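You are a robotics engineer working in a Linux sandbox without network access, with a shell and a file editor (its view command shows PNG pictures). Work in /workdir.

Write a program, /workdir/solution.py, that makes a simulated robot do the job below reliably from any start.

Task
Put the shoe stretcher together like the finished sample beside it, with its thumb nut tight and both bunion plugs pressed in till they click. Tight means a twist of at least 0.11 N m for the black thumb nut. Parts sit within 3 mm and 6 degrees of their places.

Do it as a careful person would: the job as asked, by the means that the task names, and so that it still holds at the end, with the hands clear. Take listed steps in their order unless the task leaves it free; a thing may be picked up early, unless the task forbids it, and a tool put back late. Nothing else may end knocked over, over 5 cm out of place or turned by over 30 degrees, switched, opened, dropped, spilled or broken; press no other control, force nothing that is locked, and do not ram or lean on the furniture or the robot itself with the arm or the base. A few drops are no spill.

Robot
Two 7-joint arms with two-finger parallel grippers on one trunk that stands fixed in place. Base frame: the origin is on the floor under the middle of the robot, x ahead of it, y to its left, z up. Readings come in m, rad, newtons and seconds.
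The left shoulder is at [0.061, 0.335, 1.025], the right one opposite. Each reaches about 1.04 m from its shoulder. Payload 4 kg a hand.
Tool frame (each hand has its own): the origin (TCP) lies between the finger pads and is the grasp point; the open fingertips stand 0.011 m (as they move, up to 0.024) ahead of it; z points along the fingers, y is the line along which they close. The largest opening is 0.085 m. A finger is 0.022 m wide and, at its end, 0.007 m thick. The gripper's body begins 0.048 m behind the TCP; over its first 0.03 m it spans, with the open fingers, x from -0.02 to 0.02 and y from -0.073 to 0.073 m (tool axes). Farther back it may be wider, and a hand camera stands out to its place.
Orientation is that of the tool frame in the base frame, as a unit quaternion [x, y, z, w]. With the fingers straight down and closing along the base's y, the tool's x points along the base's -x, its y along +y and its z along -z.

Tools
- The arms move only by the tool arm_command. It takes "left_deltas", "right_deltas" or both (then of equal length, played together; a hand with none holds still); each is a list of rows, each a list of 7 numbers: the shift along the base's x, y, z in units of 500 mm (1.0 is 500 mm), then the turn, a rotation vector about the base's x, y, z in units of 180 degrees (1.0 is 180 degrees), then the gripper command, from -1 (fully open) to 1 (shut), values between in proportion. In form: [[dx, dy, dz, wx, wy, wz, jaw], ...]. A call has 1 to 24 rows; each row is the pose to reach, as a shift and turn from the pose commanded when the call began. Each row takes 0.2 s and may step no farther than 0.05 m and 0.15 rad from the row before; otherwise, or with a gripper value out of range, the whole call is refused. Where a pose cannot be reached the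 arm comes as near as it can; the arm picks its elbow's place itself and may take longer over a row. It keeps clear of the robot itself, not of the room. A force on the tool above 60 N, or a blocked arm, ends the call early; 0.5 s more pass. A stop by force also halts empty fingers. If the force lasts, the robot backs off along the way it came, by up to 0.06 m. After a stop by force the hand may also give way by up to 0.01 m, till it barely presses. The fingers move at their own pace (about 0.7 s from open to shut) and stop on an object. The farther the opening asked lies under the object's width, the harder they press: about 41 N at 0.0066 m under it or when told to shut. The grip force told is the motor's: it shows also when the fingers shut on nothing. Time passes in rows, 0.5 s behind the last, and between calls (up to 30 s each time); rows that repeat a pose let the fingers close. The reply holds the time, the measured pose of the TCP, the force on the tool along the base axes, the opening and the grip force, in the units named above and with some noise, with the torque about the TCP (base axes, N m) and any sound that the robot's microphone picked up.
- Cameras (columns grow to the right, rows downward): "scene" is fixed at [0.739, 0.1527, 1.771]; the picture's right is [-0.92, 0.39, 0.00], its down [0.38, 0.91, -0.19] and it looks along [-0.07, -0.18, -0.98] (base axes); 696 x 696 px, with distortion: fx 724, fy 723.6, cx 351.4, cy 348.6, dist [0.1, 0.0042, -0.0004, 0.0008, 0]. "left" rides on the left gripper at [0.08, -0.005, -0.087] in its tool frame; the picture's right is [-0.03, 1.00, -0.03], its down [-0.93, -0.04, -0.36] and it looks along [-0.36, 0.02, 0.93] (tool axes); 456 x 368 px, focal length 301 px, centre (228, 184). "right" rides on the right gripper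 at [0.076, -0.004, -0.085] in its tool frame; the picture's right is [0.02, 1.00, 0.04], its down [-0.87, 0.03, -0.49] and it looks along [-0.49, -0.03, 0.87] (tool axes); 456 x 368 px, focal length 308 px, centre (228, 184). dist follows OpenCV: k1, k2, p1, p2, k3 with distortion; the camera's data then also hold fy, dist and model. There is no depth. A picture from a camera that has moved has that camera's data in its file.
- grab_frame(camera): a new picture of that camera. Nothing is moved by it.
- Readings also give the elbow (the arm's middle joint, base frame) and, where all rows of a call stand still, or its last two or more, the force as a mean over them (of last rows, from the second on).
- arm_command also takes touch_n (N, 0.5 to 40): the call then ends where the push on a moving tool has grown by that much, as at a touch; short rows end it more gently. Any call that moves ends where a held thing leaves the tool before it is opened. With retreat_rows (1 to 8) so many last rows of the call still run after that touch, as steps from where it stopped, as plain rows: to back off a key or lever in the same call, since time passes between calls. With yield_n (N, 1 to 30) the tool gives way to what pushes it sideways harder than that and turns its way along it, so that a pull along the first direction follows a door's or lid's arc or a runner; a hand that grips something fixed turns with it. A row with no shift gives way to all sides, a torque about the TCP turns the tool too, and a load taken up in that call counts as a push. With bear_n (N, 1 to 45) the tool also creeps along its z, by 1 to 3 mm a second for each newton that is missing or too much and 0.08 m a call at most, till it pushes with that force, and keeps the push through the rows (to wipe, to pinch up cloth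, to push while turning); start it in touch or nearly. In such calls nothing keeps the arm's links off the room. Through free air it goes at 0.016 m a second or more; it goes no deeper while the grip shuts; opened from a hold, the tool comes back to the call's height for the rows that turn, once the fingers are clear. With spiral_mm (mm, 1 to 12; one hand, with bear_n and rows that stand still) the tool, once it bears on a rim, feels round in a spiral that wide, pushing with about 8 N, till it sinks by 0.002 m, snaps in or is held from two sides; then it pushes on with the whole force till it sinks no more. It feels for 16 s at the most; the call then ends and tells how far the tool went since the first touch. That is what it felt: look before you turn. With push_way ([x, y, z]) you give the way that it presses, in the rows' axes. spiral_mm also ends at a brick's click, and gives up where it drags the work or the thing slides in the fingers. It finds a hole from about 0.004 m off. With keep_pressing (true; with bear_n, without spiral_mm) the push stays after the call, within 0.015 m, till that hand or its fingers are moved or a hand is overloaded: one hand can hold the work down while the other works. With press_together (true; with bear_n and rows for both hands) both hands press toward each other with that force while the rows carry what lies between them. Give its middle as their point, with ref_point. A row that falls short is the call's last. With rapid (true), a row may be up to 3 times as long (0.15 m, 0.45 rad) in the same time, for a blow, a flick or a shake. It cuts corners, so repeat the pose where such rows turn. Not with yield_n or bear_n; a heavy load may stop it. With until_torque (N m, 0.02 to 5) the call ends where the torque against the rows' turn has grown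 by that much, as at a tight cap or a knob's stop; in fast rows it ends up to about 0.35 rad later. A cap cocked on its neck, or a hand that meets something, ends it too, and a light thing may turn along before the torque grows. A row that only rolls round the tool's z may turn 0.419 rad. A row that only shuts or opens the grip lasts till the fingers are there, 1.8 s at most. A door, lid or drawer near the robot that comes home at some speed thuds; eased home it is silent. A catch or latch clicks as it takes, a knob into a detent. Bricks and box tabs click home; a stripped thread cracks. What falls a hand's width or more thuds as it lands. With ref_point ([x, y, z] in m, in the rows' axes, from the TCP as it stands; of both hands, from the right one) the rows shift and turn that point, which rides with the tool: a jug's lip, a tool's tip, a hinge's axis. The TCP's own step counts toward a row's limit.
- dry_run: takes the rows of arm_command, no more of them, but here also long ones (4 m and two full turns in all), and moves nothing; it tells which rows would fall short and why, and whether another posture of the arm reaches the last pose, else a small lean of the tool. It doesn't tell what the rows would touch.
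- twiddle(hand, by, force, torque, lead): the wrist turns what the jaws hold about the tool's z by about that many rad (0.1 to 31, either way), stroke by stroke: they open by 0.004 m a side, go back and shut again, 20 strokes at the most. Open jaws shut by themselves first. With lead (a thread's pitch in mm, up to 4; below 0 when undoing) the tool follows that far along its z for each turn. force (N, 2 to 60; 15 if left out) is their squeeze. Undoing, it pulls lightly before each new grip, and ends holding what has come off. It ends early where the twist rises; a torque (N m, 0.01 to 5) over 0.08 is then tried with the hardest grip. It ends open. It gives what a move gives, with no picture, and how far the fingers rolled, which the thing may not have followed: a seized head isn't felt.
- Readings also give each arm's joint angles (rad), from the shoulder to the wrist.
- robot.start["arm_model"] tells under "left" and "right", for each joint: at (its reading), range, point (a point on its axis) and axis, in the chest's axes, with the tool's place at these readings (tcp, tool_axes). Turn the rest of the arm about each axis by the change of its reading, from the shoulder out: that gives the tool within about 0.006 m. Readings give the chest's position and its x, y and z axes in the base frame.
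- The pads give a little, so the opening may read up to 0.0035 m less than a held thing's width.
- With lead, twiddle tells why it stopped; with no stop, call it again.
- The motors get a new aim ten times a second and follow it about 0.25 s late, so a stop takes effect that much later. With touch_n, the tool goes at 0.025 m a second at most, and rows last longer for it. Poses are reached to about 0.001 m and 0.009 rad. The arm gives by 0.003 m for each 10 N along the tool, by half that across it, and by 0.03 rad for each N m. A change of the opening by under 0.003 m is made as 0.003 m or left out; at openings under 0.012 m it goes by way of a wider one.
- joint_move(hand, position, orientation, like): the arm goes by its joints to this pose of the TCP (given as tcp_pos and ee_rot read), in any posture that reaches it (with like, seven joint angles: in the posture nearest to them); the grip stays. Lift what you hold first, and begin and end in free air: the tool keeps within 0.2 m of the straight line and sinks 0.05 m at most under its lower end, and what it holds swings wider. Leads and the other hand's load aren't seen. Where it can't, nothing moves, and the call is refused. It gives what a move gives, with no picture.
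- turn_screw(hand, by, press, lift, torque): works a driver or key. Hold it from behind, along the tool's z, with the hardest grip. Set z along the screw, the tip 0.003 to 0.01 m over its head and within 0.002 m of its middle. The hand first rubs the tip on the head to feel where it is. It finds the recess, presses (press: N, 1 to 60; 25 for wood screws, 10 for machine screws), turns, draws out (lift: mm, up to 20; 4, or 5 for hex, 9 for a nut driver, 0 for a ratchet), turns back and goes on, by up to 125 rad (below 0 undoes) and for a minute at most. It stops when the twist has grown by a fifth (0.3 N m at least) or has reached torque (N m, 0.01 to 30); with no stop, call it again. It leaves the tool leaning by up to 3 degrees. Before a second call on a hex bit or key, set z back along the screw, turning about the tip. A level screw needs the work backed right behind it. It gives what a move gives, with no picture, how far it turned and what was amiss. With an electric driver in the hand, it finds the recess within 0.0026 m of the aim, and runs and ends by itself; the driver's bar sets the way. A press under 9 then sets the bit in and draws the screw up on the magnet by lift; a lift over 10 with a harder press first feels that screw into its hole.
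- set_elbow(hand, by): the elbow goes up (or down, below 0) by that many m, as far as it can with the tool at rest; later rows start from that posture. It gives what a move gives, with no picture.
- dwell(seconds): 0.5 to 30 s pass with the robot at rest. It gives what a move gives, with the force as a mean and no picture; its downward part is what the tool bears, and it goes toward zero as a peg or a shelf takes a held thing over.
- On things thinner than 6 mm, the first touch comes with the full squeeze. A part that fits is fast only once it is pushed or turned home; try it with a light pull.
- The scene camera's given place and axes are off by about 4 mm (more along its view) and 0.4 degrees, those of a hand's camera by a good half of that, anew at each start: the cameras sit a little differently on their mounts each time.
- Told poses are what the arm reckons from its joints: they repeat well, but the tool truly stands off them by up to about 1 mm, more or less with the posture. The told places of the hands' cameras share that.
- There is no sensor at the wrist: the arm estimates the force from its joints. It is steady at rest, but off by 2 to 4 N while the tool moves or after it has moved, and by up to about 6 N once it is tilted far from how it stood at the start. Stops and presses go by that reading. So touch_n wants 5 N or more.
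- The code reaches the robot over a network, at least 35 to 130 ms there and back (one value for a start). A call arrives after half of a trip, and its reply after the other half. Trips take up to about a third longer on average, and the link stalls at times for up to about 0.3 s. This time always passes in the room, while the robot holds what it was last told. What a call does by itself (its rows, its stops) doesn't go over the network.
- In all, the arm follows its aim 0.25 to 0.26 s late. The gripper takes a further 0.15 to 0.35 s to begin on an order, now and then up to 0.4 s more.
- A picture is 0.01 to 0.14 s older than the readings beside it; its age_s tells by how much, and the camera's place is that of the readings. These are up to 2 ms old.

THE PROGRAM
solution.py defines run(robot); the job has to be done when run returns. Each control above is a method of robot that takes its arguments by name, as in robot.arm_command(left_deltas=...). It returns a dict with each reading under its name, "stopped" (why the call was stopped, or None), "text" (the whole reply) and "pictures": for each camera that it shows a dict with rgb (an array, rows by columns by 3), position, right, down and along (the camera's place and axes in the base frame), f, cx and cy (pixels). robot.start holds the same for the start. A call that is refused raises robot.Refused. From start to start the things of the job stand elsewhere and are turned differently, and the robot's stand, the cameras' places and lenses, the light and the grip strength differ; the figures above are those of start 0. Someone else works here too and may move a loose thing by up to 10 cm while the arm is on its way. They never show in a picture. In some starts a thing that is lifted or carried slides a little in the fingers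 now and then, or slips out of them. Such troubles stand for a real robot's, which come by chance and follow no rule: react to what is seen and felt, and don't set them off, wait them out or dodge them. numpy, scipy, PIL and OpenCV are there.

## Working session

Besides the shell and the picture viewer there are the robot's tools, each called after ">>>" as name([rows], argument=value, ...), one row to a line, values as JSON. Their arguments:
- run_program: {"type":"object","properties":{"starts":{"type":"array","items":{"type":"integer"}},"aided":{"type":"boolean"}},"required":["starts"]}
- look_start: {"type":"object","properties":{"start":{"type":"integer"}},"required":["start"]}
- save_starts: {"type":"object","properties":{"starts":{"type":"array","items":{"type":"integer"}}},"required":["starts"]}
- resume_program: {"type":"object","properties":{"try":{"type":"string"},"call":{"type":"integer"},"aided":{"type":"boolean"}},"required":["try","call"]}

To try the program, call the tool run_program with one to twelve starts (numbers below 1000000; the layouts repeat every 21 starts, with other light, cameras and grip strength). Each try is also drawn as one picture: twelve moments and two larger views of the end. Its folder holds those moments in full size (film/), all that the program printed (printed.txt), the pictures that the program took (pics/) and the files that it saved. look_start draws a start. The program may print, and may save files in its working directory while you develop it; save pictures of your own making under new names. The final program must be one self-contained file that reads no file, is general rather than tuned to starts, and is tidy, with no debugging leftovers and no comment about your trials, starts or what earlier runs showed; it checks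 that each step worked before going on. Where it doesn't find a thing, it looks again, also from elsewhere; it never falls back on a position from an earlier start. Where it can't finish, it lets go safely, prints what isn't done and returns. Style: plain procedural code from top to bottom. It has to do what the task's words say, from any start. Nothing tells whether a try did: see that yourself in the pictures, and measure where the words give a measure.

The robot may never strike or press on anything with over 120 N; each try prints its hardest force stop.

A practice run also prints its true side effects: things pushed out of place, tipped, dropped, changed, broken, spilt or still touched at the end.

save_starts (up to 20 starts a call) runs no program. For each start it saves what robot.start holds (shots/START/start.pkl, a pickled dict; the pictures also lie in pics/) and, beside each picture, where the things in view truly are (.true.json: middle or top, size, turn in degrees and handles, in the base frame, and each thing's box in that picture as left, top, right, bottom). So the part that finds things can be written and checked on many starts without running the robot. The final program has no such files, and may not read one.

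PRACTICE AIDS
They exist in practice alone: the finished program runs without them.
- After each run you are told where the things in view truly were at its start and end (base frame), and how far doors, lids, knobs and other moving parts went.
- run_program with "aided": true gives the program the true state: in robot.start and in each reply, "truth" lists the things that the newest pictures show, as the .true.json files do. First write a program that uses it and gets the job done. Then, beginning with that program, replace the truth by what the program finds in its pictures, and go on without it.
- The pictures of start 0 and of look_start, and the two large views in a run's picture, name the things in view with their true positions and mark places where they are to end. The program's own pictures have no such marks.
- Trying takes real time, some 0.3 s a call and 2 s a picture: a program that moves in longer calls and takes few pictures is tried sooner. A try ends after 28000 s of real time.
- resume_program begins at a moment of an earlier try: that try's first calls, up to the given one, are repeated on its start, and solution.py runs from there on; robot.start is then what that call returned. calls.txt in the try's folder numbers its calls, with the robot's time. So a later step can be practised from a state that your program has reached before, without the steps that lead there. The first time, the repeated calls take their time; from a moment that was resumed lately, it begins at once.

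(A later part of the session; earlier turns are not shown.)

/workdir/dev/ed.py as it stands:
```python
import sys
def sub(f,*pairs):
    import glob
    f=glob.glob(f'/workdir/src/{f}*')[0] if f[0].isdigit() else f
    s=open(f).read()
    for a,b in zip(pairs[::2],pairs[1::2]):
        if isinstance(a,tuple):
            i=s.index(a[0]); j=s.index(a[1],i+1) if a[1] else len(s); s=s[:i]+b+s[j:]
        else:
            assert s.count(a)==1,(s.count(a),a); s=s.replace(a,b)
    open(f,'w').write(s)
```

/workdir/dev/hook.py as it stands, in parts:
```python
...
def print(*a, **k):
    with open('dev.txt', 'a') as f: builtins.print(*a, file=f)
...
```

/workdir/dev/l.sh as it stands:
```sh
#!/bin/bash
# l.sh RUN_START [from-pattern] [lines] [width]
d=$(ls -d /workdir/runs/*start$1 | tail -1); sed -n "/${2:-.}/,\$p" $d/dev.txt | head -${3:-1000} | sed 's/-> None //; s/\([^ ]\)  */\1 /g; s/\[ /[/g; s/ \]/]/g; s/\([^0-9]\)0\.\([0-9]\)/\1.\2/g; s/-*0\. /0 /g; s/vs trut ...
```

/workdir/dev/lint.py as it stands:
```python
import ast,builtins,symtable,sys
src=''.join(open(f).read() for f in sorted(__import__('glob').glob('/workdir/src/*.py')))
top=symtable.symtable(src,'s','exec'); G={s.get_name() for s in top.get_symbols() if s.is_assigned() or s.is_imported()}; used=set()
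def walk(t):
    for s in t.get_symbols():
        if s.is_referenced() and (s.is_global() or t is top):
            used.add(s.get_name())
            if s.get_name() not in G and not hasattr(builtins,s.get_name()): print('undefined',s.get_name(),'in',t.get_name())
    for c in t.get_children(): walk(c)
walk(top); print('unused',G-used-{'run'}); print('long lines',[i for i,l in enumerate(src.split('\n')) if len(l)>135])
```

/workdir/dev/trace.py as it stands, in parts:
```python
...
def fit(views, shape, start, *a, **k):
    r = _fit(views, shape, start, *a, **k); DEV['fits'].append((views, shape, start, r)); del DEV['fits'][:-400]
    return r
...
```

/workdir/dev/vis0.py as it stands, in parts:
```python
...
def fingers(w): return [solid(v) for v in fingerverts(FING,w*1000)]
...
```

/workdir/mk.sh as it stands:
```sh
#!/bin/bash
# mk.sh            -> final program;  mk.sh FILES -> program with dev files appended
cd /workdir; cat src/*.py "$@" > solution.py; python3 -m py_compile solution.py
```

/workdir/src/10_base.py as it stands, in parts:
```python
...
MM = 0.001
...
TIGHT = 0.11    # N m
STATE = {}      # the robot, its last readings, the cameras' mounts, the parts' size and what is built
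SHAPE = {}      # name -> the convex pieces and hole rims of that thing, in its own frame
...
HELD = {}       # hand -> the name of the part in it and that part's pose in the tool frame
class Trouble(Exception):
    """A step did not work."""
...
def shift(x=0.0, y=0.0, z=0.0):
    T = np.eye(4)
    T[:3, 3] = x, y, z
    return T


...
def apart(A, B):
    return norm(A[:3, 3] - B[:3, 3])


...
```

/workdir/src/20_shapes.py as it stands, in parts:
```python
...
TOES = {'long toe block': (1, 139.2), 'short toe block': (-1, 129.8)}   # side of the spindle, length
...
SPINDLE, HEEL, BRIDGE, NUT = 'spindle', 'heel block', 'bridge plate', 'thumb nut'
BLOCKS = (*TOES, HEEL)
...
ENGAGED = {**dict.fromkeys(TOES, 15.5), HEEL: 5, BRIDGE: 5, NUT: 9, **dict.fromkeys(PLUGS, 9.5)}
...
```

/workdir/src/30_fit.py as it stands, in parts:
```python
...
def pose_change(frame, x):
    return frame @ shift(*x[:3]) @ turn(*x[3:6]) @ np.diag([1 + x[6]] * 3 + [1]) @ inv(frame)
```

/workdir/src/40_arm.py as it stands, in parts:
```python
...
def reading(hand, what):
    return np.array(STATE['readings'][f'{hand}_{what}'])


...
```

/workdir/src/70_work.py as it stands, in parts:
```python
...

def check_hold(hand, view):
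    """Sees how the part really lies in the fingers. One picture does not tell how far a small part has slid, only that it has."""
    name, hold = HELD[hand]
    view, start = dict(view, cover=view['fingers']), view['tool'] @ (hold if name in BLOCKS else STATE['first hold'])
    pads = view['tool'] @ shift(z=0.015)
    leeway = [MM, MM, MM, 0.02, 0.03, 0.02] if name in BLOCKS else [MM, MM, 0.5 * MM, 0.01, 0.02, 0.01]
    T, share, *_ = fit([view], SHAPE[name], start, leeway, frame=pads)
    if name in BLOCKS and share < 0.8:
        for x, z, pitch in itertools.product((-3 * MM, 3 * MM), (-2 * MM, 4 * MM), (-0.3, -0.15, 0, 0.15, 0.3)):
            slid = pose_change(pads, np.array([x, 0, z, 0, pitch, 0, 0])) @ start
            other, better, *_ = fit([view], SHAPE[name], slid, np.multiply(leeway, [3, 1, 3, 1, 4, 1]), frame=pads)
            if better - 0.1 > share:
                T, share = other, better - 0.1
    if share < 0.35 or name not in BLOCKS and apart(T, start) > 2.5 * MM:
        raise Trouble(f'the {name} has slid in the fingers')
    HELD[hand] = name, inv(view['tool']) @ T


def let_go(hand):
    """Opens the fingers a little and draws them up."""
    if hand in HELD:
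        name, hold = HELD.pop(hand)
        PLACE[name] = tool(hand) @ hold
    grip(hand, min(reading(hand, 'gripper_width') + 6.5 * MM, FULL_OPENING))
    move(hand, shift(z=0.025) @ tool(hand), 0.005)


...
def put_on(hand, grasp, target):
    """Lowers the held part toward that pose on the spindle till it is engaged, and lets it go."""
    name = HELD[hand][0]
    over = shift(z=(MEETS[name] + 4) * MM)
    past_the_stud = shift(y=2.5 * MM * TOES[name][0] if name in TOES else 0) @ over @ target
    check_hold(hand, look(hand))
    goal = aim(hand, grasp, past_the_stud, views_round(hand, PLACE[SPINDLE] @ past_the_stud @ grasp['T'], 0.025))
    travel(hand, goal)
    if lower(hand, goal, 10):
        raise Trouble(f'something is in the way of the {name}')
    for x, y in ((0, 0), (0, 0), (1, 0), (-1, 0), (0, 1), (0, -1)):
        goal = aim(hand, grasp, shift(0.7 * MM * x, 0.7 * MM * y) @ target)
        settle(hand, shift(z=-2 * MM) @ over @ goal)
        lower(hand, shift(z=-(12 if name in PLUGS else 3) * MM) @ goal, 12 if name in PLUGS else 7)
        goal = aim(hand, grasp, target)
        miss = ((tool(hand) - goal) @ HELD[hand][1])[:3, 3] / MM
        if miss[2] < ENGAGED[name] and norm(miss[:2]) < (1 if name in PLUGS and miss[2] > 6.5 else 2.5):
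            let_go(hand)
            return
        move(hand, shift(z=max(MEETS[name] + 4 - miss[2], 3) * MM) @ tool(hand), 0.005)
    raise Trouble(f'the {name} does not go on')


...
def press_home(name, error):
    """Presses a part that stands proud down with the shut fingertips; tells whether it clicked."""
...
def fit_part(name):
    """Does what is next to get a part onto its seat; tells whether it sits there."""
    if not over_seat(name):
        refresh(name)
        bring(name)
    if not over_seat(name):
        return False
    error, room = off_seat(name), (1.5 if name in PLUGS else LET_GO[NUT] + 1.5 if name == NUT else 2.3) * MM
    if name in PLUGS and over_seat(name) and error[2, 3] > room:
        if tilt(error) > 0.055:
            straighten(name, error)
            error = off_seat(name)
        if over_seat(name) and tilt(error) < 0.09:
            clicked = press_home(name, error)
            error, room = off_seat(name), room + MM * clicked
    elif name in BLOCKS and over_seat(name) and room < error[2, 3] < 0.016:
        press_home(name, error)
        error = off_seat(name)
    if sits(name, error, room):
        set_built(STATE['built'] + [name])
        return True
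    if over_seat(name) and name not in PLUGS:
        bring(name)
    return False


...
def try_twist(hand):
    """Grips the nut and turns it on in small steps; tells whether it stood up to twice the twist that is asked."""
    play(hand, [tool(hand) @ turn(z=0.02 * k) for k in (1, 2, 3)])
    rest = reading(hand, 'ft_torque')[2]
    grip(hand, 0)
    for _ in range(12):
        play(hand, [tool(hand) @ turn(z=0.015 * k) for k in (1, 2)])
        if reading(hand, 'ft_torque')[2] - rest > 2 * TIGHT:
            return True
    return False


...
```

```bash
cd /workdir && cat > /tmp/e.py <<'EOF'
exec(open('dev/ed.py').read())
sub('70', ('def check_hold(', 'def let_go'), '''def check_hold(hand, view):
    """Sees how the part really lies in the fingers. One that has slid far in them has to be taken anew."""
    name, hold = HELD[hand]
    view, first = dict(view, cover=view['fingers']), view['tool'] @ STATE['first hold']
    start, pads = view['tool'] @ hold if name in BLOCKS else first, view['tool'] @ shift(z=0.015)
    leeway = [MM, MM, MM, 0.02, 0.03, 0.02] if name in BLOCKS else [MM, MM, 0.5 * MM, 0.01, 0.02, 0.01]
    T, share, *_ = fit([view], SHAPE[name], start, leeway, frame=pads)
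    if name in BLOCKS and share < 0.8:
        for x, z, pitch in itertools.product((-4 * MM, 4 * MM), (-2 * MM, 4 * MM, 10 * MM), (-0.3, -0.15, 0, 0.15, 0.3)):
            slid = pose_change(pads, np.array([x, 0, z, 0, pitch, 0, 0])) @ start
            other, better, *_ = fit([view], SHAPE[name], slid, np.multiply(leeway, [3, 1, 3, 3, 4, 1]),
                                    (10, 7, 5, 3, 2, 1.5, 1, 1), pads)
            if better - 0.1 > share:
                T, share = other, better - 0.1
    if share < (0.55 if name in TOES else 0.35) or apart(T @ inv(first) @ pads, pads) > (6 if name in BLOCKS else 2.5) * MM:
        HELD[hand] = name, inv(view['tool']) @ T if name in BLOCKS else hold
        raise Trouble(f'the {name} has slid in the fingers')
    HELD[hand] = name, inv(view['tool']) @ T


''',
"    for x, y in ((0, 0), (0, 0), (1, 0), (-1, 0), (0, 1), (0, -1)):\n",
"    for attempt, (x, y) in enumerate(((0, 0), (0, 0), (1, 0), (-1, 0), (0, 1), (0, -1))):\n",
"        if miss[2] < ENGAGED[name] and norm", "        if miss[2] < ENGAGED[name] + attempt / 4 and norm")
EOF
python /tmp/e.py; ./mk.sh dev/hook.py dev/trace.py && python dev/lint.py; sed -n '/^def lay_down/,/^def aim/p' src/70_work.py
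```

```text
unused set()
long lines []
def lay_down(hand, pose):
    """Carries the held part to a free spot and sets it down there."""
    goal = pose @ inv(HELD[hand][1])
    travel(hand, goal)
    if lower(hand, shift(z=-3 * MM) @ goal, 6):
        if apart(tool(hand), goal) > 0.012:
            raise Trouble(f'something is in the way under the {HELD[hand][0]}')
        move(hand, shift(z=0.5 * MM) @ tool(hand))
    let_go(hand)


def aim(hand, grasp, target, views=()):
```

```bash
cd /workdir && cat > /tmp/e.py <<'EOF'
exec(open('dev/ed.py').read())
sub('70', """    if share < (0.55 if name in TOES else 0.35) or apart(T @ inv(first) @ pads, pads) > (6 if name in BLOCKS else 2.5) * MM:
        HELD[hand] = name, inv(view['tool']) @ T if name in BLOCKS else hold
        raise Trouble(f'the {name} has slid in the fingers')
    HELD[hand] = name, inv(view['tool']) @ T
""", """    firm = share > (0.55 if name in TOES else 0.35) and apart(T @ inv(first) @ pads, pads) < (6 if name in BLOCKS else 2.5) * MM
    if firm or name in BLOCKS:
        HELD[hand] = name, inv(view['tool']) @ T
    if not firm:
        raise Trouble(f'the {name} has slid in the fingers')
""",
"""        if reading(hand, 'ft_torque')[2] - rest > 2 * TIGHT:
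            return True
""", """        twist = reading(hand, 'ft_torque')[2] - rest
        if twist > 2 * TIGHT:
            print(f'The {NUT} stands a twist of {twist:.2f} N m.')
            return True
""",
"""            clicked = press_home(name, error)
""", """            clicked = press_home(name, error)
            print(f'The {name} has {"clicked home" if clicked else "not clicked"}.')
""")
EOF
python /tmp/e.py; ./mk.sh dev/hook.py dev/trace.py && python dev/lint.py; grep -h -o "heard[^;.]*" runs/02[45]*/dev.txt | sort | uniq -c | sort -rn | head; sed -n '60,80p' dev/trace.py
```

```text
unused set()
long lines []
     32 heard: snap']
def call(control, **a):
    r = _call(control, **a); DEV['calls'] += 1
    if r.get('truth'): DEV['truth'] = r['truth']
    if control in ('twiddle', 'joint_move') or 'heard' in r['text'] or (r.get('stopped') and 'touch_n' not in a):
        h = a.get('hand') or ('left' if 'left_deltas' in a else 'right')
        print(f'   #{DEV["calls"]} {control} {h} {show(tool(h))} F{reading(h, "ft_force")} M{reading(h, "ft_torque")} q{reading(h, "joint angles")}', [l[:150] for l in r['text'].split('\n') if not l.startswith(('left', 'right', 'chest', 'clock'))])
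    if control == 'arm_command':
        d = a.get('right_deltas') or a.get('left_deltas')
        if len(d) in (2, 3) and min(abs(d[-1][5] * PI + .03), abs(d[-1][5] * PI + .06)) < .0005: print('   stroke', reading('right', 'ft_torque')[2], reading('left', 'ft_force'))
    return r
_run = run
def run(robot):
    try: _run(robot)
    except Exception: print(traceback.format_exc())
    print('END calls', DEV['calls'], 'clock', STATE['readings']['clock'], 'real', round(time.time() - DEV['t0']))
    lines = open('dev.txt').read().split('\n')
    builtins.print('\n'.join(l[:110] for l in lines if l.startswith(('Not done', 'The shoe', 'END', 'Traceback')) or l.split(':')[0] in ['survey', 'tightening', *SEAT]))
```

>>> run_program(starts=[49,42,43,44,45,47,48,50,51,52,53,57])

```text
start 49: the program ran to its end; ended at 1343 s after 656 calls; force stops 0; side effects: none; picture: runs/026_start49/film.png
truly, at the start (base frame, m): stretcher spindle middle [0.697, -0.071, 0.754], turned -100.0 degrees; long toe block middle [0.596, -0.347, 0.742], turned 91.0 degrees; short toe block middle [0.707, -0.338, 0.742], turned -107.0 degrees; brass bridge plate middle [0.587, 0.072, 0.727], turned 173.0 degrees; heel block middle [0.595, 0.165, 0.747], turned 100.0 degrees; black thumb nut middle [0.536, 0.042, 0.729], turned -32.0 degrees; white bunion plug middle [0.571, -0.075, 0.73], turned -60.0 degrees; white bunion plug middle [0.496, -0.199, 0.719], turned 106.0 degrees; stretcher work board middle [0.686, -0.066, 0.722], turned -95.0 degrees
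truly, at the end (base frame, m): stretcher spindle middle [0.734, -0.23, 0.754], turned -118.0 degrees; long toe block middle [0.702, -0.339, 0.746], turned -118.0 degrees; short toe block middle [0.662, -0.312, 0.746], turned -118.0 degrees; brass bridge plate middle [0.705, -0.284, 0.77], turned 61.0 degrees; heel block middle [0.762, -0.176, 0.747], turned -118.0 degrees; black thumb nut middle [0.705, -0.284, 0.781], turned 56.0 degrees; white bunion plug middle [0.697, -0.344, 0.758], turned -136.0 degrees; white bunion plug middle [0.659, -0.324, 0.756], turned 162.0 degrees
truly, parts that move: white left trainer tongue turns from 0 (shut) to 150 (open) degrees: 146.7 at the start, 146.7 to 146.7 on the way, 146.7 at the end
thumb nut: the thumb nut has slipped out of the right hand
thumb nut: the thumb nut has been moved
first plug: the first plug has slipped out of the right hand
second plug: the second plug has slipped out of the right hand
The shoe stretcher is put together.
END calls 653 clock 1343.0 real 1606

start 42: the program ran to its end; ended at 1384 s after 739 calls; force stops 0; side effects: none; picture: runs/026_start42/film.png
truly, at the start (base frame, m): stretcher spindle middle [0.749, 0.02, 0.766], turned -90.0 degrees; long toe block middle [0.783, -0.242, 0.754], turned 47.0 degrees; short toe block middle [0.687, -0.264, 0.754], turned -124.0 degrees; brass bridge plate middle [0.632, 0.167, 0.739], turned 93.0 degrees; heel block middle [0.643, 0.321, 0.759], turned -108.0 degrees; black thumb nut middle [0.597, 0.091, 0.741], turned -158.0 degrees; white bunion plug middle [0.61, -0.013, 0.742], turned -176.0 degrees; white bunion plug middle [0.66, -0.172, 0.742], turned -24.0 degrees; stretcher work board middle [0.735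, 0.017, 0.733], turned -89.0 degrees; finished sample stretcher middle [0.851, 0.207, 0.767], turned -89.0 degrees
truly, at the end (base frame, m): stretcher spindle middle [0.708, -0.156, 0.766], turned -86.0 degrees; long toe block middle [0.74, -0.264, 0.758], turned -86.0 degrees; short toe block middle [0.693, -0.263, 0.758], turned -86.0 degrees; brass bridge plate middle [0.713, -0.217, 0.781], turned 95.0 degrees; heel block middle [0.703, -0.096, 0.759], turned -86.0 degrees; black thumb nut middle [0.713, -0.217, 0.792], turned -80.0 degrees; white bunion plug middle [0.696, -0.275, 0.768], turned -23.0 degrees; white bunion plug middle [0.738, -0.271, 0.768], turned 86.0 degrees
truly, parts that move: white left trainer tongue turns from 0 (shut) to 150 (open) degrees: 105.2 at the start, 105.2 to 105.2 on the way, 105.2 at the end
heel block: the heel block has slipped out of the left hand
first plug: the first plug has been moved
first plug: the first plug has slipped out of the right hand
The shoe stretcher is put together.
END calls 737 clock 1384.4 real 1599

start 43: the program ran to its end; ended at 1195 s after 605 calls; force stops 0; side effects: none; picture: runs/026_start43/film.png
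truly, at the start (base frame, m): stretcher spindle middle [0.746, -0.082, 0.758], turned -105.0 degrees; long toe block middle [0.762, -0.333, 0.746], turned 61.0 degrees; short toe block middle [0.663, -0.312, 0.746], turned -82.0 degrees; brass bridge plate middle [0.643, 0.095, 0.731], turned 176.0 degrees; heel block middle [0.695, 0.202, 0.751], turned 44.0 degrees; black thumb nut middle [0.709, 0.054, 0.733], turned -84.0 degrees; white bunion plug middle [0.652, -0.069, 0.734], turned 151.0 degrees; white bunion plug middle [0.657, -0.189, 0.734], turned -132.0 degrees; stretcher work board middle [0.752, -0.061, 0.725], turned -95.0 degrees
truly, at the end (base frame, m): stretcher spindle middle [0.749, -0.25, 0.758], turned -117.0 degrees; long toe block middle [0.72, -0.36, 0.75], turned -117.0 degrees; short toe block middle [0.679, -0.334, 0.75], turned -117.0 degrees; brass bridge plate middle [0.72, -0.305, 0.774], turned 64.0 degrees; heel block middle [0.777, -0.195, 0.751], turned -117.0 degrees; black thumb nut middle [0.721, -0.305, 0.785], turned 163.0 degrees; white bunion plug middle [0.715, -0.365, 0.761], turned -168.0 degrees; white bunion plug middle [0.676, -0.345, 0.76], turned -172.0 degrees
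truly, parts that move: white left trainer tongue turns from 0 (shut) to 150 (open) degrees: 132 at the start, 132 to 132 on the way, 132 at the end
The shoe stretcher is put together.
END calls 605 clock 1194.5 real 1485

start 44: the program ran to its end; ended at 1119 s after 569 calls; force stops 0; side effects: none; picture: runs/026_start44/film.png
truly, at the start (base frame, m): stretcher spindle middle [0.725, -0.059, 0.76], turned -97.0 degrees; long toe block middle [0.774, -0.348, 0.748], turned 160.0 degrees; short toe block middle [0.626, -0.294, 0.748], turned 105.0 degrees; brass bridge plate middle [0.632, 0.119, 0.732], turned 173.0 degrees; heel block middle [0.764, 0.195, 0.753], turned -134.0 degrees; black thumb nut middle [0.595, 0.086, 0.734], turned -2.0 degrees; white bunion plug middle [0.575, -0.064, 0.735], turned -106.0 degrees; white bunion plug middle [0.585, -0.121, 0.735], turned 62.0 degrees; stretcher work board middle [0.739, -0.041, 0.727], turned -96.0 degrees; finished sample stretcher middle [0.881, 0.141, 0.761], turned -96.0 degrees
truly, at the end (base frame, m): stretcher spindle middle [0.725, -0.058, 0.76], turned -97.0 degrees; long toe block middle [0.735, -0.174, 0.752], turned -98.0 degrees; short toe block middle [0.687, -0.163, 0.752], turned -98.0 degrees; brass bridge plate middle [0.718, -0.12, 0.776], turned 83.0 degrees; heel block middle [0.733, 0.005, 0.753], turned -98.0 degrees; black thumb nut middle [0.717, -0.12, 0.788], turned 157.0 degrees; white bunion plug middle [0.688, -0.175, 0.762], turned 136.0 degrees; white bunion plug middle [0.732, -0.18, 0.763], turned -154.0 degrees
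truly, parts that move: white left trainer tongue turns from 0 (shut) to 150 (open) degrees: 126.7 at the start, 126.7 to 126.7 on the way, 126.7 at the end
long toe block: the long toe block has been moved
The shoe stretcher is put together.
END calls 569 clock 1119.0 real 1405

start 45: the program ran to its end; ended at 1282 s after 621 calls; force stops 0; side effects: none; picture: runs/026_start45/film.png
truly, at the start (base frame, m): stretcher spindle middle [0.738, 0.176, 0.763], turned -87.0 degrees; long toe block middle [0.701, -0.09, 0.751], turned 116.0 degrees; short toe block middle [0.848, -0.096, 0.751], turned -19.0 degrees; brass bridge plate middle [0.635, 0.291, 0.734], turned -170.0 degrees; heel block middle [0.58, 0.166, 0.755], turned 82.0 degrees; black thumb nut middle [0.596, 0.321, 0.737], turned -65.0 degrees; white bunion plug middle [0.671, 0.153, 0.738], turned 115.0 degrees; white bunion plug middle [0.601, 0.093, 0.738], turned -119.0 degrees; stretcher work board middle [0.747, 0.194, 0.729], turned -84.0 degrees; finished sample stretcher middle [0.849, 0.403, 0.764], turned -84.0 degrees
truly, at the end (base frame, m): stretcher spindle middle [0.675, -0.042, 0.763], turned -98.0 degrees; long toe block middle [0.684, -0.16, 0.754], turned -98.0 degrees; short toe block middle [0.635, -0.148, 0.754], turned -98.0 degrees; brass bridge plate middle [0.667, -0.105, 0.779], turned -97.0 degrees; heel block middle [0.684, 0.019, 0.755], turned -98.0 degrees; black thumb nut middle [0.666, -0.105, 0.791], turned 31.0 degrees; white bunion plug middle [0.636, -0.16, 0.765], turned 139.0 degrees; white bunion plug middle [0.681, -0.166, 0.765], turned -147.0 degrees
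truly, parts that move: white left trainer tongue turns from 0 (shut) to 150 (open) degrees: 100.2 at the start, 100.2 to 100.2 on the way, 100.2 at the end
The shoe stretcher is put together.
END calls 621 clock 1282.3 real 1521

start 47: the program ran to its end; ended at 1138 s after 544 calls; force stops 0; side effects: none; picture: runs/026_start47/film.png
truly, at the start (base frame, m): stretcher spindle middle [0.723, -0.017, 0.753], turned -95.0 degrees; long toe block middle [0.767, -0.287, 0.741], turned 76.0 degrees; short toe block middle [0.657, -0.277, 0.741], turned -75.0 degrees; brass bridge plate middle [0.606, 0.139, 0.726], turned -7.0 degrees; heel block middle [0.69, 0.201, 0.746], turned 144.0 degrees; black thumb nut middle [0.54, -0.023, 0.723], turned -165.0 degrees; white bunion plug middle [0.601, -0.04, 0.734], turned 51.0 degrees; white bunion plug middle [0.565, -0.179, 0.729], turned 171.0 degrees; stretcher work board middle [0.716, 0.014, 0.72], turned -91.0 degrees; finished sample stretcher middle [0.839, 0.203, 0.754], turned -91.0 degrees
truly, at the end (base frame, m): stretcher spindle middle [0.724, -0.018, 0.753], turned -96.0 degrees; long toe block middle [0.738, -0.131, 0.745], turned -95.0 degrees; short toe block middle [0.69, -0.122, 0.745], turned -96.0 degrees; brass bridge plate middle [0.718, -0.08, 0.769], turned -95.0 degrees; heel block middle [0.729, 0.043, 0.746], turned -95.0 degrees; black thumb nut middle [0.718, -0.079, 0.78], turned 66.0 degrees; white bunion plug middle [0.735, -0.138, 0.755], turned -53.0 degrees; white bunion plug middle [0.691, -0.134, 0.756], turned -152.0 degrees
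truly, parts that move: white left trainer tongue turns from 0 (shut) to 150 (open) degrees: 142.9 at the start, 142.9 to 142.9 on the way, 142.9 at the end
long toe block: the long toe block is not where it seemed to be
long toe block: the long toe block is nowhere to be seen
The shoe stretcher is put together.
END calls 544 clock 1137.8 real 1412

start 48: the program ran to its end; ended at 1269 s after 656 calls; force stops 0; side effects: none; picture: runs/026_start48/film.png
truly, at the start (base frame, m): stretcher spindle middle [0.75, -0.1, 0.754], turned -73.0 degrees; long toe block middle [0.788, -0.344, 0.742], turned 75.0 degrees; short toe block middle [0.696, -0.31, 0.742], turned -96.0 degrees; brass bridge plate middle [0.625, 0.088, 0.727], turned -170.0 degrees; heel block middle [0.548, 0.046, 0.736], turned 164.0 degrees; black thumb nut middle [0.621, 0.025, 0.729], turned -2.0 degrees; white bunion plug middle [0.588, -0.058, 0.73], turned 44.0 degrees; white bunion plug middle [0.604, -0.113, 0.73], turned 19.0 degrees; stretcher work board middle [0.74, -0.052, 0.722], turned -90.0 degrees; finished sample stretcher middle [0.858, 0.134, 0.755], turned -90.0 degrees
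truly, at the end (base frame, m): stretcher spindle middle [0.694, -0.055, 0.754], turned -91.0 degrees; long toe block middle [0.715, -0.164, 0.746], turned -91.0 degrees; short toe block middle [0.668, -0.159, 0.746], turned -91.0 degrees; brass bridge plate middle [0.693, -0.114, 0.769], turned 89.0 degrees; heel block middle [0.695, 0.006, 0.747], turned -91.0 degrees; black thumb nut middle [0.692, -0.115, 0.78], turned -120.0 degrees; white bunion plug middle [0.712, -0.171, 0.756], turned -50.0 degrees; white bunion plug middle [0.67, -0.17, 0.756], turned -58.0 degrees
truly, parts that move: white left trainer tongue turns from 0 (shut) to 150 (open) degrees: 143.5 at the start, 143.5 to 143.5 on the way, 143.5 at the end
short toe block: the short toe block has slipped out of the right hand
thumb nut: the thumb nut has slipped out of the right hand
The shoe stretcher is put together.
END calls 654 clock 1269.4 real 1504

start 50: the program ran to its end; ended at 1254 s after 616 calls; force stops 0; side effects: none; picture: runs/026_start50/film.png
truly, at the start (base frame, m): stretcher spindle middle [0.686, 0.087, 0.768], turned -69.0 degrees; long toe block middle [0.637, -0.16, 0.756], turned 33.0 degrees; short toe block middle [0.755, -0.165, 0.756], turned -166.0 degrees; brass bridge plate middle [0.551, 0.247, 0.74], turned -21.0 degrees; heel block middle [0.68, 0.433, 0.761], turned -138.0 degrees; black thumb nut middle [0.532, 0.172, 0.743], turned -61.0 degrees; white bunion plug middle [0.548, 0.029, 0.744], turned -36.0 degrees; white bunion plug middle [0.534, -0.036, 0.744], turned 12.0 degrees; finished sample stretcher middle [0.801, 0.326, 0.769], turned -88.0 degrees; stretcher work board middle [0.686, 0.127, 0.735], turned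 -88.0 degrees
truly, at the end (base frame, m): stretcher spindle middle [0.636, -0.029, 0.768], turned -97.0 degrees; long toe block middle [0.647, -0.145, 0.76], turned -97.0 degrees; short toe block middle [0.599, -0.134, 0.76], turned -97.0 degrees; brass bridge plate middle [0.629, -0.091, 0.785], turned 83.0 degrees; heel block middle [0.644, 0.033, 0.761], turned -97.0 degrees; black thumb nut middle [0.629, -0.091, 0.796], turned 81.0 degrees; white bunion plug middle [0.644, -0.151, 0.771], turned -130.0 degrees; white bunion plug middle [0.6, -0.146, 0.772], turned -137.0 degrees
truly, parts that move: white left trainer tongue turns from 0 (shut) to 150 (open) degrees: 133.8 at the start, 133.8 to 133.8 on the way, 133.8 at the end
The shoe stretcher is put together.
END calls 616 clock 1254.2 real 1497

start 51: the program ran to its end; ended at 1117 s after 555 calls; force stops 0; side effects: none; picture: runs/026_start51/film.png
truly, at the start (base frame, m): stretcher spindle middle [0.731, -0.046, 0.761], turned -97.0 degrees; long toe block middle [0.752, -0.35, 0.748], turned 42.0 degrees; short toe block middle [0.624, -0.3, 0.748], turned -69.0 degrees; brass bridge plate middle [0.62, 0.111, 0.732], turned 12.0 degrees; heel block middle [0.688, 0.219, 0.753], turned -180.0 degrees; black thumb nut middle [0.635, -0.073, 0.734], turned -48.0 degrees; white bunion plug middle [0.532, -0.074, 0.724], turned 78.0 degrees; white bunion plug middle [0.546, -0.183, 0.735], turned 41.0 degrees; stretcher work board middle [0.721, -0.043, 0.727], turned -93.0 degrees; finished sample stretcher middle [0.856, 0.148, 0.762], turned -93.0 degrees
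truly, at the end (base frame, m): stretcher spindle middle [0.732, -0.047, 0.761], turned -97.0 degrees; long toe block middle [0.744, -0.166, 0.752], turned -97.0 degrees; short toe block middle [0.695, -0.155, 0.752], turned -96.0 degrees; brass bridge plate middle [0.726, -0.111, 0.777], turned -97.0 degrees; heel block middle [0.739, 0.016, 0.753], turned -97.0 degrees; black thumb nut middle [0.725, -0.111, 0.788], turned 6.0 degrees; white bunion plug middle [0.696, -0.167, 0.763], turned -107.0 degrees; white bunion plug middle [0.741, -0.172, 0.763], turned -62.0 degrees
truly, parts that move: white left trainer tongue turns from 0 (shut) to 150 (open) degrees: 110.9 at the start, 110.9 to 110.9 on the way, 110.9 at the end
first plug: the first plug has been moved
The shoe stretcher is put together.
END calls 555 clock 1117.0 real 1422

start 52: the program ran to its end; ended at 1305 s after 618 calls; force stops 0; side effects: none; picture: runs/026_start52/film.png
truly, at the start (base frame, m): stretcher spindle middle [0.699, 0.021, 0.754], turned -85.0 degrees; long toe block middle [0.654, -0.255, 0.742], turned -165.0 degrees; short toe block middle [0.777, -0.234, 0.742], turned -63.0 degrees; brass bridge plate middle [0.563, 0.169, 0.727], turned 177.0 degrees; heel block middle [0.525, 0.111, 0.747], turned 122.0 degrees; black thumb nut middle [0.542, -0.032, 0.729], turned 46.0 degrees; white bunion plug middle [0.609, -0.02, 0.73], turned 35.0 degrees; white bunion plug middle [0.508, -0.071, 0.719], turned 17.0 degrees; finished sample stretcher middle [0.795, 0.221, 0.756], turned -86.0 degrees; stretcher work board middle [0.687, 0.022, 0.722], turned -86.0 degrees
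truly, at the end (base frame, m): stretcher spindle middle [0.678, -0.088, 0.754], turned -91.0 degrees; long toe block middle [0.701, -0.2, 0.746], turned -91.0 degrees; short toe block middle [0.653, -0.195, 0.746], turned -91.0 degrees; brass bridge plate middle [0.678, -0.149, 0.77], turned 89.0 degrees; heel block middle [0.678, -0.026, 0.747], turned -91.0 degrees; black thumb nut middle [0.677, -0.149, 0.781], turned 159.0 degrees; white bunion plug middle [0.699, -0.207, 0.757], turned -50.0 degrees; white bunion plug middle [0.655, -0.206, 0.757], turned 144.0 degrees
truly, parts that move: white left trainer tongue turns from 0 (shut) to 150 (open) degrees: 130.7 at the start, 130.7 to 130.7 on the way, 130.7 at the end
The shoe stretcher is put together.
END calls 618 clock 1304.9 real 1580

start 53: the program ran to its end; ended at 1207 s after 606 calls; force stops 0; side effects: none; picture: runs/026_start53/film.png
truly, at the start (base frame, m): stretcher spindle middle [0.713, -0.031, 0.769], turned -78.0 degrees; long toe block middle [0.742, -0.344, 0.757], turned -155.0 degrees; short toe block middle [0.608, -0.314, 0.757], turned 105.0 degrees; brass bridge plate middle [0.604, 0.126, 0.74], turned -161.0 degrees; heel block middle [0.719, 0.191, 0.762], turned 166.0 degrees; black thumb nut middle [0.541, -0.009, 0.743], turned 149.0 degrees; white bunion plug middle [0.617, -0.066, 0.744], turned 135.0 degrees; white bunion plug middle [0.533, -0.216, 0.744], turned -28.0 degrees; stretcher work board middle [0.71, -0.036, 0.735], turned -94.0 degrees; finished sample stretcher middle [0.849, 0.154, 0.77], turned -94.0 degrees
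truly, at the end (base frame, m): stretcher spindle middle [0.674, -0.089, 0.769], turned -89.0 degrees; long toe block middle [0.702, -0.205, 0.761], turned -88.0 degrees; short toe block middle [0.651, -0.202, 0.761], turned -89.0 degrees; brass bridge plate middle [0.675, -0.154, 0.786], turned 92.0 degrees; heel block middle [0.672, -0.025, 0.762], turned -89.0 degrees; black thumb nut middle [0.676, -0.153, 0.797], turned -86.0 degrees; white bunion plug middle [0.7, -0.212, 0.771], turned 154.0 degrees; white bunion plug middle [0.654, -0.213, 0.772], turned -146.0 degrees
truly, parts that move: white left trainer tongue turns from 0 (shut) to 150 (open) degrees: 132.3 at the start, 132.3 to 132.3 on the way, 132.3 at the end
heel block: the heel block has slipped out of the left hand
The shoe stretcher is put together.
END calls 605 clock 1207.1 real 1486

start 57: the program ran to its end; ended at 1080 s after 547 calls; force stops 0; side effects: none; picture: runs/026_start57/film.png
truly, at the start (base frame, m): stretcher spindle middle [0.672, 0.044, 0.772], turned -96.0 degrees; long toe block middle [0.684, -0.265, 0.761], turned 148.0 degrees; short toe block middle [0.569, -0.243, 0.761], turned 45.0 degrees; brass bridge plate middle [0.586, 0.136, 0.745], turned -36.0 degrees; heel block middle [0.672, 0.295, 0.765], turned 164.0 degrees; black thumb nut middle [0.516, 0.027, 0.748], turned 94.0 degrees; white bunion plug middle [0.522, -0.132, 0.749], turned 72.0 degrees; white bunion plug middle [0.635, -0.162, 0.749], turned -73.0 degrees; stretcher work board middle [0.67, 0.014, 0.74], turned -94.0 degrees; finished sample stretcher middle [0.801, 0.195, 0.774], turned -94.0 degrees
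truly, at the end (base frame, m): stretcher spindle middle [0.671, 0.042, 0.772], turned -97.0 degrees; long toe block middle [0.68, -0.071, 0.765], turned -98.0 degrees; short toe block middle [0.634, -0.06, 0.765], turned -98.0 degrees; brass bridge plate middle [0.663, -0.019, 0.788], turned -98.0 degrees; heel block middle [0.678, 0.103, 0.765], turned -97.0 degrees; black thumb nut middle [0.663, -0.019, 0.799], turned -97.0 degrees; white bunion plug middle [0.634, -0.072, 0.775], turned -136.0 degrees; white bunion plug middle [0.677, -0.077, 0.775], turned -155.0 degrees
truly, parts that move: white left trainer tongue turns from 0 (shut) to 150 (open) degrees: 130.6 at the start, 130.6 to 130.6 on the way, 130.6 at the end
The shoe stretcher is put together.
END calls 547 clock 1080.3 real 1377
```

```bash
cd /workdir && dev/s.sh 49 42 48 53 47 2>&1 | sed 's/ OFF \[[^]]*\] r\[[^]]*\]//g' | cut -c1-200; for s in 43 44 45 50 51 52 57; do echo $s $(grep -h "clicked\|stands a twist" runs/026_start$s/dev.txt); done
```

```text
== 49

(long) #16 take:r put_on m[-0.8 0.2 0.4] s0.88 
(short) #68 take:r put_on m[-0.9 -0.5 7.3] s0.92 
(heel) #120 take:l put_on m[1.5 -0.6 -2.1] s0.61 
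(bridge) #169 take:r put_on m[0.1 0.1 -0. ] s0.83 
(thumb nut) #222 take:r <<thumb nut: the thumb nut has slipped out of the right hand>>
(thumb nut) #252 take:r <<thumb nut: the thumb nut has been moved>>
(thumb nut) #272 take:r put_on m[-0.4 0. 3.9] s0.68 
tighten_nut() #328 s0.62  <<The thumb nut stands a twist of 0.41 N m.>> try_twist=True s0.63 
(first plug) #381 take:r put_on <<first plug: the first plug has slipped out of the right hand>>
(first plug) #415 slide_spindle take:r
(first plug) #444 take:r put_on m[-0.4 -0.1 5. ] s0.89  press_home press=True <<The first plug has clicked home.>> s0.94 
(second plug) #532 take:r lay_down <<second plug: the second plug has slipped out of the right hand>>
(second plug) #562 take:r put_on m[-0.3 -0.3 8.5] s0.93  press_home press=True <<The second plug has clicked home.>> s0.92  <<The shoe stretcher is put together.>> <<END calls 653 clock 1343.0 real 16
== 42

(long) #16 take:r lay_down
(long) #46 take:r put_on m[-0.5 0.5 20.7] m[1.8 0.5 2.4] s0.94 
(short) #110 take:r put_on m[0.4 0.1 8.9] s0.95 
(heel) #164 take:l put_on <<heel block: the heel block has slipped out of the left hand>>
(heel) #194 take:l put_on m[0.1 0.2 -0.4] s0.92 
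(bridge) #248 take:r put_on m[-0.1 0.2 1.3] s0.87 
(thumb nut) #309 slide_spindle take:r
(thumb nut) #338 take:r put_on m[0.4 0. 5.1] s0.77 
tighten_nut() #402 s0.75  <<The thumb nut stands a twist of 0.30 N m.>> try_twist=True s0.72 
(first plug) #455 take:r lay_down
(first plug) #489 take:r <<first plug: the first plug has been moved>>
(first plug) #508 take:r lay_down <<first plug: the first plug has slipped out of the right hand>>
(first plug) #535 take:r put_on m[0.4 -0. 4.6] s0.96  press_home press=True <<The first plug has clicked home.>> s0.96 
(second plug) #616 take:r lay_down
(second plug) #644 take:r put_on m[-0.8 -0. 5.9] s0.96  press_home press=True <<The second plug has clicked home.>> s0.95  <<The shoe stretcher is put together.>> <<END calls 737 clock 1384.4 real 159
== 48

(long) #16 slide_spindle take:l
(long) #44 take:r put_on m[-1. 0.2 0.8] s0.95 
(short) #101 take:r <<short toe block: the short toe block has slipped out of the right hand>>
(short) #128 take:r put_on m[-0.4 0.4 10.8] s0.95 
(heel) #183 take:r put_on m[-0. -1. -0.5] s0.84 
(bridge) #239 take:r put_on m[-0.8 0.2 0.1] s0.86 
(thumb nut) #296 take:r put_on <<thumb nut: the thumb nut has slipped out of the right hand>>
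(thumb nut) #331 take:r put_on m[-0.5 1.2 6. ] s0.76 
tighten_nut() #386 s0.75  <<The thumb nut stands a twist of 0.43 N m.>> try_twist=True s0.73 
(first plug) #444 take:r put_on m[0.4 -0.4 7.4] s0.95  press_home press=True <<The first plug has clicked home.>> s0.96 
(second plug) #532 take:r lay_down
(second plug) #564 take:r put_on m[-0. 0.3 7.7] s0.93  press_home press=True <<The second plug has clicked home.>> s0.96  <<The shoe stretcher is put together.>> <<END calls 654 clock 1269.4 real 1504
== 53

(long) #17 slide_spindle take:r
(long) #40 take:r put_on m[-0.1 -0.1 1.8] s0.87 
(short) #100 take:r put_on m[-0.3 -0.6 7.2] s0.93 
(heel) #154 take:l put_on <<heel block: the heel block has slipped out of the left hand>>
(heel) #180 take:l put_on m[-0.1 -0.8 -0.9] s0.92 
(bridge) #234 take:r put_on m[0. 0.2 1.6] s0.76 
(thumb nut) #290 take:r put_on m[-0.6 0.8 7. ] s0.76 
tighten_nut() #341 s0.71  <<The thumb nut stands a twist of 0.36 N m.>> try_twist=True s0.70 
(first plug) #396 take:r lay_down
(first plug) #426 take:r put_on m[0.2 -0.3 6. ] s0.94  press_home press=True <<The first plug has clicked home.>> s0.93 
(second plug) #513 take:r put_on m[0.6 -0. 6.1] s0.92  press_home press=True <<The second plug has clicked home.>> s0.89  <<The shoe stretcher is put together.>> <<END calls 605 clock 1207.1 real 1486
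== 47

(long) #16 <<long toe block: the long toe block is not where it seemed to be>>
(long) #24 <<long toe block: the long toe block is nowhere to be seen>>
(long) #52 take:r put_on m[-0.4 0.1 1. ] s0.91 
(short) #100 take:r put_on m[-0.1 -0.8 8.5] s0.93 
(heel) #154 take:l put_on m[0.3 -0.4 -0.8] s0.93 
(bridge) #207 take:r put_on m[-0.2 0.2 3.5] s0.82 
(thumb nut) #263 take:r put_on m[-0.6 -0.4 5.9] s0.76 
tighten_nut() #319 s0.73  <<The thumb nut stands a twist of 0.43 N m.>> try_twist=True s0.76 
(first plug) #373 take:r put_on m[-0.1 0.2 5.8] s0.96  press_home press=True <<The first plug has clicked home.>> s0.95 
(second plug) #459 take:r put_on m[0.4 -0.1 8.1] s0.95  press_home press=True <<The second plug has clicked home.>> s0.93  <<The shoe stretcher is put together.>> <<END calls 544 clock 1137.8 real 141
43 The thumb nut stands a twist of 0.29 N m. The first plug has clicked home. The second plug has clicked home.
44 The thumb nut stands a twist of 0.41 N m. The first plug has clicked home. The second plug has clicked home.
45 The thumb nut stands a twist of 0.36 N m. The first plug has clicked home. The second plug has clicked home.
50 The thumb nut stands a twist of 0.31 N m. The first plug has clicked home. The second plug has clicked home.
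51 The thumb nut stands a twist of 0.39 N m. The first plug has clicked home. The second plug has clicked home.
52 The thumb nut stands a twist of 0.36 N m. The first plug has clicked home. The second plug has clicked home.
57 The thumb nut stands a twist of 0.31 N m. The first plug has clicked home. The second plug has clicked home.
```

```bash
cd /workdir && for s in 49 42 48 53; do echo == $s; grep -B7 "slipped out" runs/026_start$s/dev.txt | grep -v RAISED | sed 's/\([^ ]\)  */\1 /g' | cut -c1-260; done
```

```text
== 49
  measure(thumb nut) -> ([536.9 41.8 722.7] r[ -0. -0. -91.8], 0.7933, 1) share 0.82 moved [ 0.2 -0.1 2.7] r[ 0.1 -2.4 0.5] o058
 inspect -> .
 take(right, thumb nut, G<[ 0. 0. 26.1] r[ 0. 180. 0.] c0.4 o42>) #232 t=407.3 real=539
  lower 8N -> False left [-0. -0.1 -0.4] dF [0.9 0.4 1.3] #247
 take -> None share 0.76 moved [ 0.8 -0.7 0.5] r[0. 0. 0.] o059
  FOLLOW right at [535.7 41.4 769.9] r[149.1 100.2 0. ] [0.61 1.09 0.09] goal [536. 41.2 769. ] r[149.1 100.2 -0.2] [0.61 1.09 0.09] [ 0.274 1.176 -0.932 1.194 0.929 1.196 -0.026]
thumb nut: the thumb nut has slipped out of the right hand
--
  lower 8N -> False left [-0.2 -0.5 -0.4] dF [ 0.2 -0.4 -0.1] #404
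 take -> None share 0.79 moved [-0. 0.6 -1.1] r[ 0. -0. 0.] o085
 put_on(right, G<[18.6 0. 12.8] r[ -0. -114.1 -0. ] c0.4 o33>, [56.8 21.8 29.8] r[0. 0. 0.]) #408 t=932.9 real=1153
  check_hold(right) -> None share 0.90 moved [-0.5 -0. 0.6] r[ 0. 0.1 -0. ] o086
  FOLLOW right at [ 621.3 -136.4 794.7] r[-138.6 1.9 0.3] [0.56 0.75 0.12] goal [ 670.7 -204.2 793.3] r[-95.2 -80.2 -61.8] [0.59 0.96 2.22] [-0.424 1.154 -0.801 1.408 -0.009 0.744 0.002]
first plug: the first plug has slipped out of the right hand
--
 plan_stopover(second plug, [ 494.2 -199.7 718.8] r[-13.1 87.8 13.4], [ 494.2 -199.7 718.8] r[-13.1 87.8 13.4]) -> (right, G<[-18.6 2.1 -2.2] r[-119.8 17.9 -116.7] c2.7 o35>, [ 567.6 -230.9 731. ] r[-55. 75.6 56.5])
 take(right, second plug, G<[-18.6 2.1 -2.2] r[-119.8 17.9 -116.7] c2.7 o35>) #543 t=1162.5 real=1413
  lower 8N -> False left [-0.2 0.1 0.4] dF [-0.2 0.1 0.3] #555
 take -> None share 0.72 moved [-0.2 0.6 -1.3] r[ 0.6 0. -0. ] o113
 lay_down(right, [ 567.6 -230.9 731. ] r[-55. 75.6 56.5]) #558 t=1188.9 real=1431
second plug: the second plug has slipped out of the right hand
== 42
  lower 8N -> False left [-0.6 -0.9 -0.9] dF [ 1.3 -1.3 -0.9] #186
 take -> None share 0.88 moved [ 0. -0.3 0.2] r[-0. 0. -0.] o040
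 put_on(left, G<[ 0. 0.8 54.9] r[-118. -118. -17.8] c1.1 o64>, [-120.7 0. 0. ] r[-0. 0. 0.]) #190 t=311.6 real=408
  check_hold(left) -> None share 0.92 moved [-0.1 -0.5 -0.8] r[ 0.1 0.1 -0. ] o041
  FOLLOW left at [679.2 249.2 817. ] r[175.2 -20. 25.8] [ 0.54 0.76 -0.54] goal [752.6 105.4 842.6] r[177.9 -1. 26.9] [ 0.65 1.05 -0.75] [-0.12 0.84 -0.41 1.489 0.485 0.609 -0.258]
heel block: the heel block has slipped out of the left hand
--
 take(right, first plug, G<[-18.4 -0. 3.3] r[-81.1 62.6 -79.2] c2.1 o39>) #516 t=1036.5 real=1229
  lower 8N -> False left [-0.1 0.2 0.4] dF [-0.1 1.3 -0.8] #529
 take -> None share 0.94 moved [-0.1 0.2 -0.2] r[ 0.8 0. -0. ] o102
 lay_down(right, [ 632.3 -158.6 742.4] r[-89.9 51.1 92.2]) #532 t=1066.4 real=1249
  FOLLOW right at [ 630.7 -155.8 775.4] r[166.1 69.4 0.5] [0.6 1.07 0.05] goal [ 630.7 -156.2 775.2] r[-166.1 -69.3 0. ] [0.6 1.08 0.05] [-0.019 1.059 -0.675 1.239 0.674 1.059 0.07 ]
first plug: the first plug has slipped out of the right hand
== 48
  measure(short toe block) -> ([ 704.5 -320. 723.1] r[ 0. -0. -95.9], 0.9218, 1) share 0.92 moved [-0. 0. 0.] r[ 0. -0. 0.1] o026
 inspect -> .
 take(right, short toe block, G<[-7.8 -9.7 37.7] r[ 0. 180. 0.] c0.4 o54>) #111 t=204.1 real=314
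  lower 8N -> False left [ 0. -0.2 0.3] dF [-0.5 0.7 -0.4] #123
 take -> None share 0.88 moved [ 0.3 -0.3 0.1] r[-0. -0. -0.3] o027
  FOLLOW right at [ 695. -311.9 781.2] r[133.9 120.2 0.2] [0.64 1.17 1.08] goal [ 695.4 -311.8 781.5] r[133.9 120.2 0.2] [0.64 1.17 1.08] [-0.316 1.21 -0.939 1.033 0.913 1.269 0.967]
short toe block: the short toe block has slipped out of the right hand
--
  lower 8N -> False left [ 0.3 0.1 -1.2] dF [ 0. -1.2 0.9] #322
 take -> None share 0.77 moved [ 1.8 0.7 -0. ] r[ 0. 0. -0.2] o067
 put_on(right, G<[-0. 0. 27.] r[ -0. -162.8 -0. ] c0.7 o42>, [-0. -0. 49.9] r[ 0. 0. -90.]) #326 t=562.7 real=676
  check_hold(right) -> None share 0.63 moved [-0.8 0.1 0.1] r[ 0. 0. -0.] o068
  FOLLOW right at [648.2 -17. 813.5] r[-177.7 -1.8 -27. ] [ 0.59 0.95 -1.15] goal [693.8 -88.5 825.5] r[-177.9 1.5 -27.3] [ 0.6 0.95 -1.01] [ 0.206 1.033 -0.757 1.265 1.026 0.972 -1.159]
thumb nut: the thumb nut has slipped out of the right hand
== 53
  lower 8N -> False left [-0.1 0.3 -0.5] dF [-0.7 -0.3 -0.1] #173
 take -> None share 0.93 moved [ 0.8 -0.1 -0. ] r[-0. 0. 0.1] o039
 put_on(left, G<[ 0. 0.9 56.4] r[-118. -118. -17.8] c1.3 o67>, [-128.2 0. -0. ] r[-0. -0. 0.]) #177 t=307.4 real=421
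  check_hold(left) -> None share 0.94 moved [-0.2 0.5 -0.2] r[ 0.2 0.1 -0. ] o040
  FOLLOW left at [704.2 131.1 831.6] r[ 138.9 -101. 12.8] [0.66 1.16 0.79] goal [672. -0.3 844.4] r[-177.3 -3.9 -27.2] [ 0.63 1.07 -1.1 ] [-0.007 1.082 -0.607 0.93 0.387 1.141 0.826]
heel block: the heel block has slipped out of the left hand
```

```bash
cd /workdir && for f in runs/02[56]_*/dev.txt; do echo $(basename $(dirname $f)) $(grep -h "stroke -\?[0-9]" $f | awk '{printf "%.2f ", $2}'); done; grep -h twiddle runs/026_start4[789]/dev.txt | sed 's/.*q\[[^]]*\]//' | cut -c1-400; grep -l -i "crack" runs/*/dev.txt runs/*/printed.txt
```

```text
025_start46 0.08 0.42
025_start49 -0.03 0.40
025_start54 -0.05 0.15 0.21
025_start56 0.06 0.33
025_start59 -0.18 0.13
025_start60 -0.09 0.15
025_start61 0.10 0.50
025_start62 0.05 0.41
026_start42 -0.26 -0.05 0.04
026_start43 0.03 0.09 0.38
026_start44 0.01 0.42
026_start45 0.04 0.40 0.24
026_start47 -0.14 0.29
026_start48 0.14 0.29 0.31 0.33 0.57
026_start49 0.08 0.49
026_start50 0.01 0.32
026_start51 0.09 0.48
026_start52 -0.06 0.30
026_start53 -0.09 0.11 0.47
026_start57 0.06 0.37
 ['fingers rolled: 15.184', 'strokes: 6']
 ['fingers rolled: 12.915', 'strokes: 5']
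 ['fingers rolled: 7.854', 'strokes: 5', 'stopped: the twist at the wrist rose to the torque asked for']
 ['fingers rolled: 15.533', 'strokes: 6']
 ['fingers rolled: 15.882', 'strokes: 6']
 ['fingers rolled: 1.658', 'strokes: 3', 'stopped: the twist at the wrist rose to the torque asked for']
 ['fingers rolled: 15.533', 'strokes: 6']
 ['fingers rolled: 12.741', 'strokes: 5']
 ['fingers rolled: 13.683', 'strokes: 7', 'stopped: the twist at the wrist rose to the torque asked for']
```

```bash
cd /workdir && dev/l.sh 47 'size_up' 36 330
```

```text
size_up() #0 t=.0
 note_missing() +sample [843. 149.] +label [782. 211.] +spindle [722. -82.] +long [782. -289.] +short toe [674. -287.] +heel block [693. 196.] +holder [604. -71.] +bridge plate [609. 134.] +thumb nut [548. -30.] +first plug [608. -51.] +second plug [566. -180.]
 inspect(spindle) #6 t=8.8
  measure(spindle) -> ([718.2 -77.5 722.7] r[0 0 -96.1], .5346, .9905) share .53 moved [-4.3 -4.2 -7.3] r[0 0 -.9] o001
  measure(spindle) -> ([717.4 -77.6 722.1] r[0 0 -95.3], .5972, .9917) share .60 moved [.2 -.8 -.6] r[0 0 .8] o002
  measure(spindle) -> ([717.5 -77.6 722.] r[0 0 -95.3], .5996, .9919) share .60 moved [.3 -2.4 -.1] r[0 0 0.] o003
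 inspect -> .
 measure(spindle) -> ([717.4 -77.6 722.1] r[0 0 -95.3], .5979, .9917) share .60 moved [0 -.1 .1] r[0 0 0.] o004
 measure(spindle) -> ([717.4 -77.6 722.1] r[0 0 -95.3], .5975, .9998) share .60 moved [0 0 0.] r[0 0 0.] o005
 measure(spindle) -> ([717.4 -77.6 722.1] r[0 0 -95.3], .5946, 1) share .59 moved [0 0 -0.] r[0 0 -0.] o006
 note_missing() +sample [839. 156.] +label [778. 218.] +long [778. -286.] +short toe [668. -284.] +heel block [688. 203.] +holder [598. -67.] +bridge plate [604. 140.] +thumb nut [542. -25.] +first plug [600 -40.] +second plug [564. -182.]
fit_part(long) #16 t=36.9
 inspect(long) #17 t=36.9
  measure(long) -> ([778. -284.3 722.] r[0 0 75.8], .6721, 1) share .67 moved [2. .7 -0.] r[.4 -.3 .1] o007
  measure(long) -> ([778. -284.3 722.] r[0 0 75.8], .6734, 1) share .67 moved [.1 -.1 -.1] r[0 0 -.2] o008
  measure(long) -> ([778. -284.3 722.] r[0 0 75.8], .6735, 1) share .68 moved [-.5 -8.2 -4.7] r[-5.2 8.3 -8.9] o009
  measure(long) -> ([778. -284.3 722.] r[0 0 75.8], .6721, 1) share .67 moved [-2.4 -.4 .1] r[.4 -.3 .2] o010
 inspect -> RAISED
fit_part -> RAISED
long: the long toe is not where it seemed to be
clear_hands() #23 t=53.1
fit_part(long) #24 t=68.6
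fit_part -> RAISED
long: the long toe is nowhere to be seen
clear_hands() #51 t=115.2
fit_part(long) #52 t=119.0
 note_missing() +long [778. -286.]
 inspect(long) #53 t=119.0
  measure(long) -> ([778.1 -284.6 721.8] r[0 0 75.6], .9074, 1) share .91 moved [0 -.1 -.1] r[0 0 -.1] o011
  measure(long) -> ([778.1 -284.6 721.8] r[0 0 75.6], .9058, 1) share .91 moved [0 -.1 -.2] r[0 0 -.2] o012
 inspect -> .
 take(right, long, G<[-7.9 9.9 29.] r[0 180 0.] c1.2 o55>) #59 t=126.3
  lower 8N -> False left [-.6 .5 -.6] dF [-.5 2.2 2.4] #70
 take share .95 moved [.1 .9 .3] r[0 0 .6] o013
 put_on(right, G<[-7.9 9.9 29.] r[0 180 0.] c1.2 o55>, [55.1 14.3 2.8] r[0 0 -0.]) #74 t=154.3
  check_hold(right) share .92 moved [.2 .3 -0.] r[.1 0 .2] o014
```

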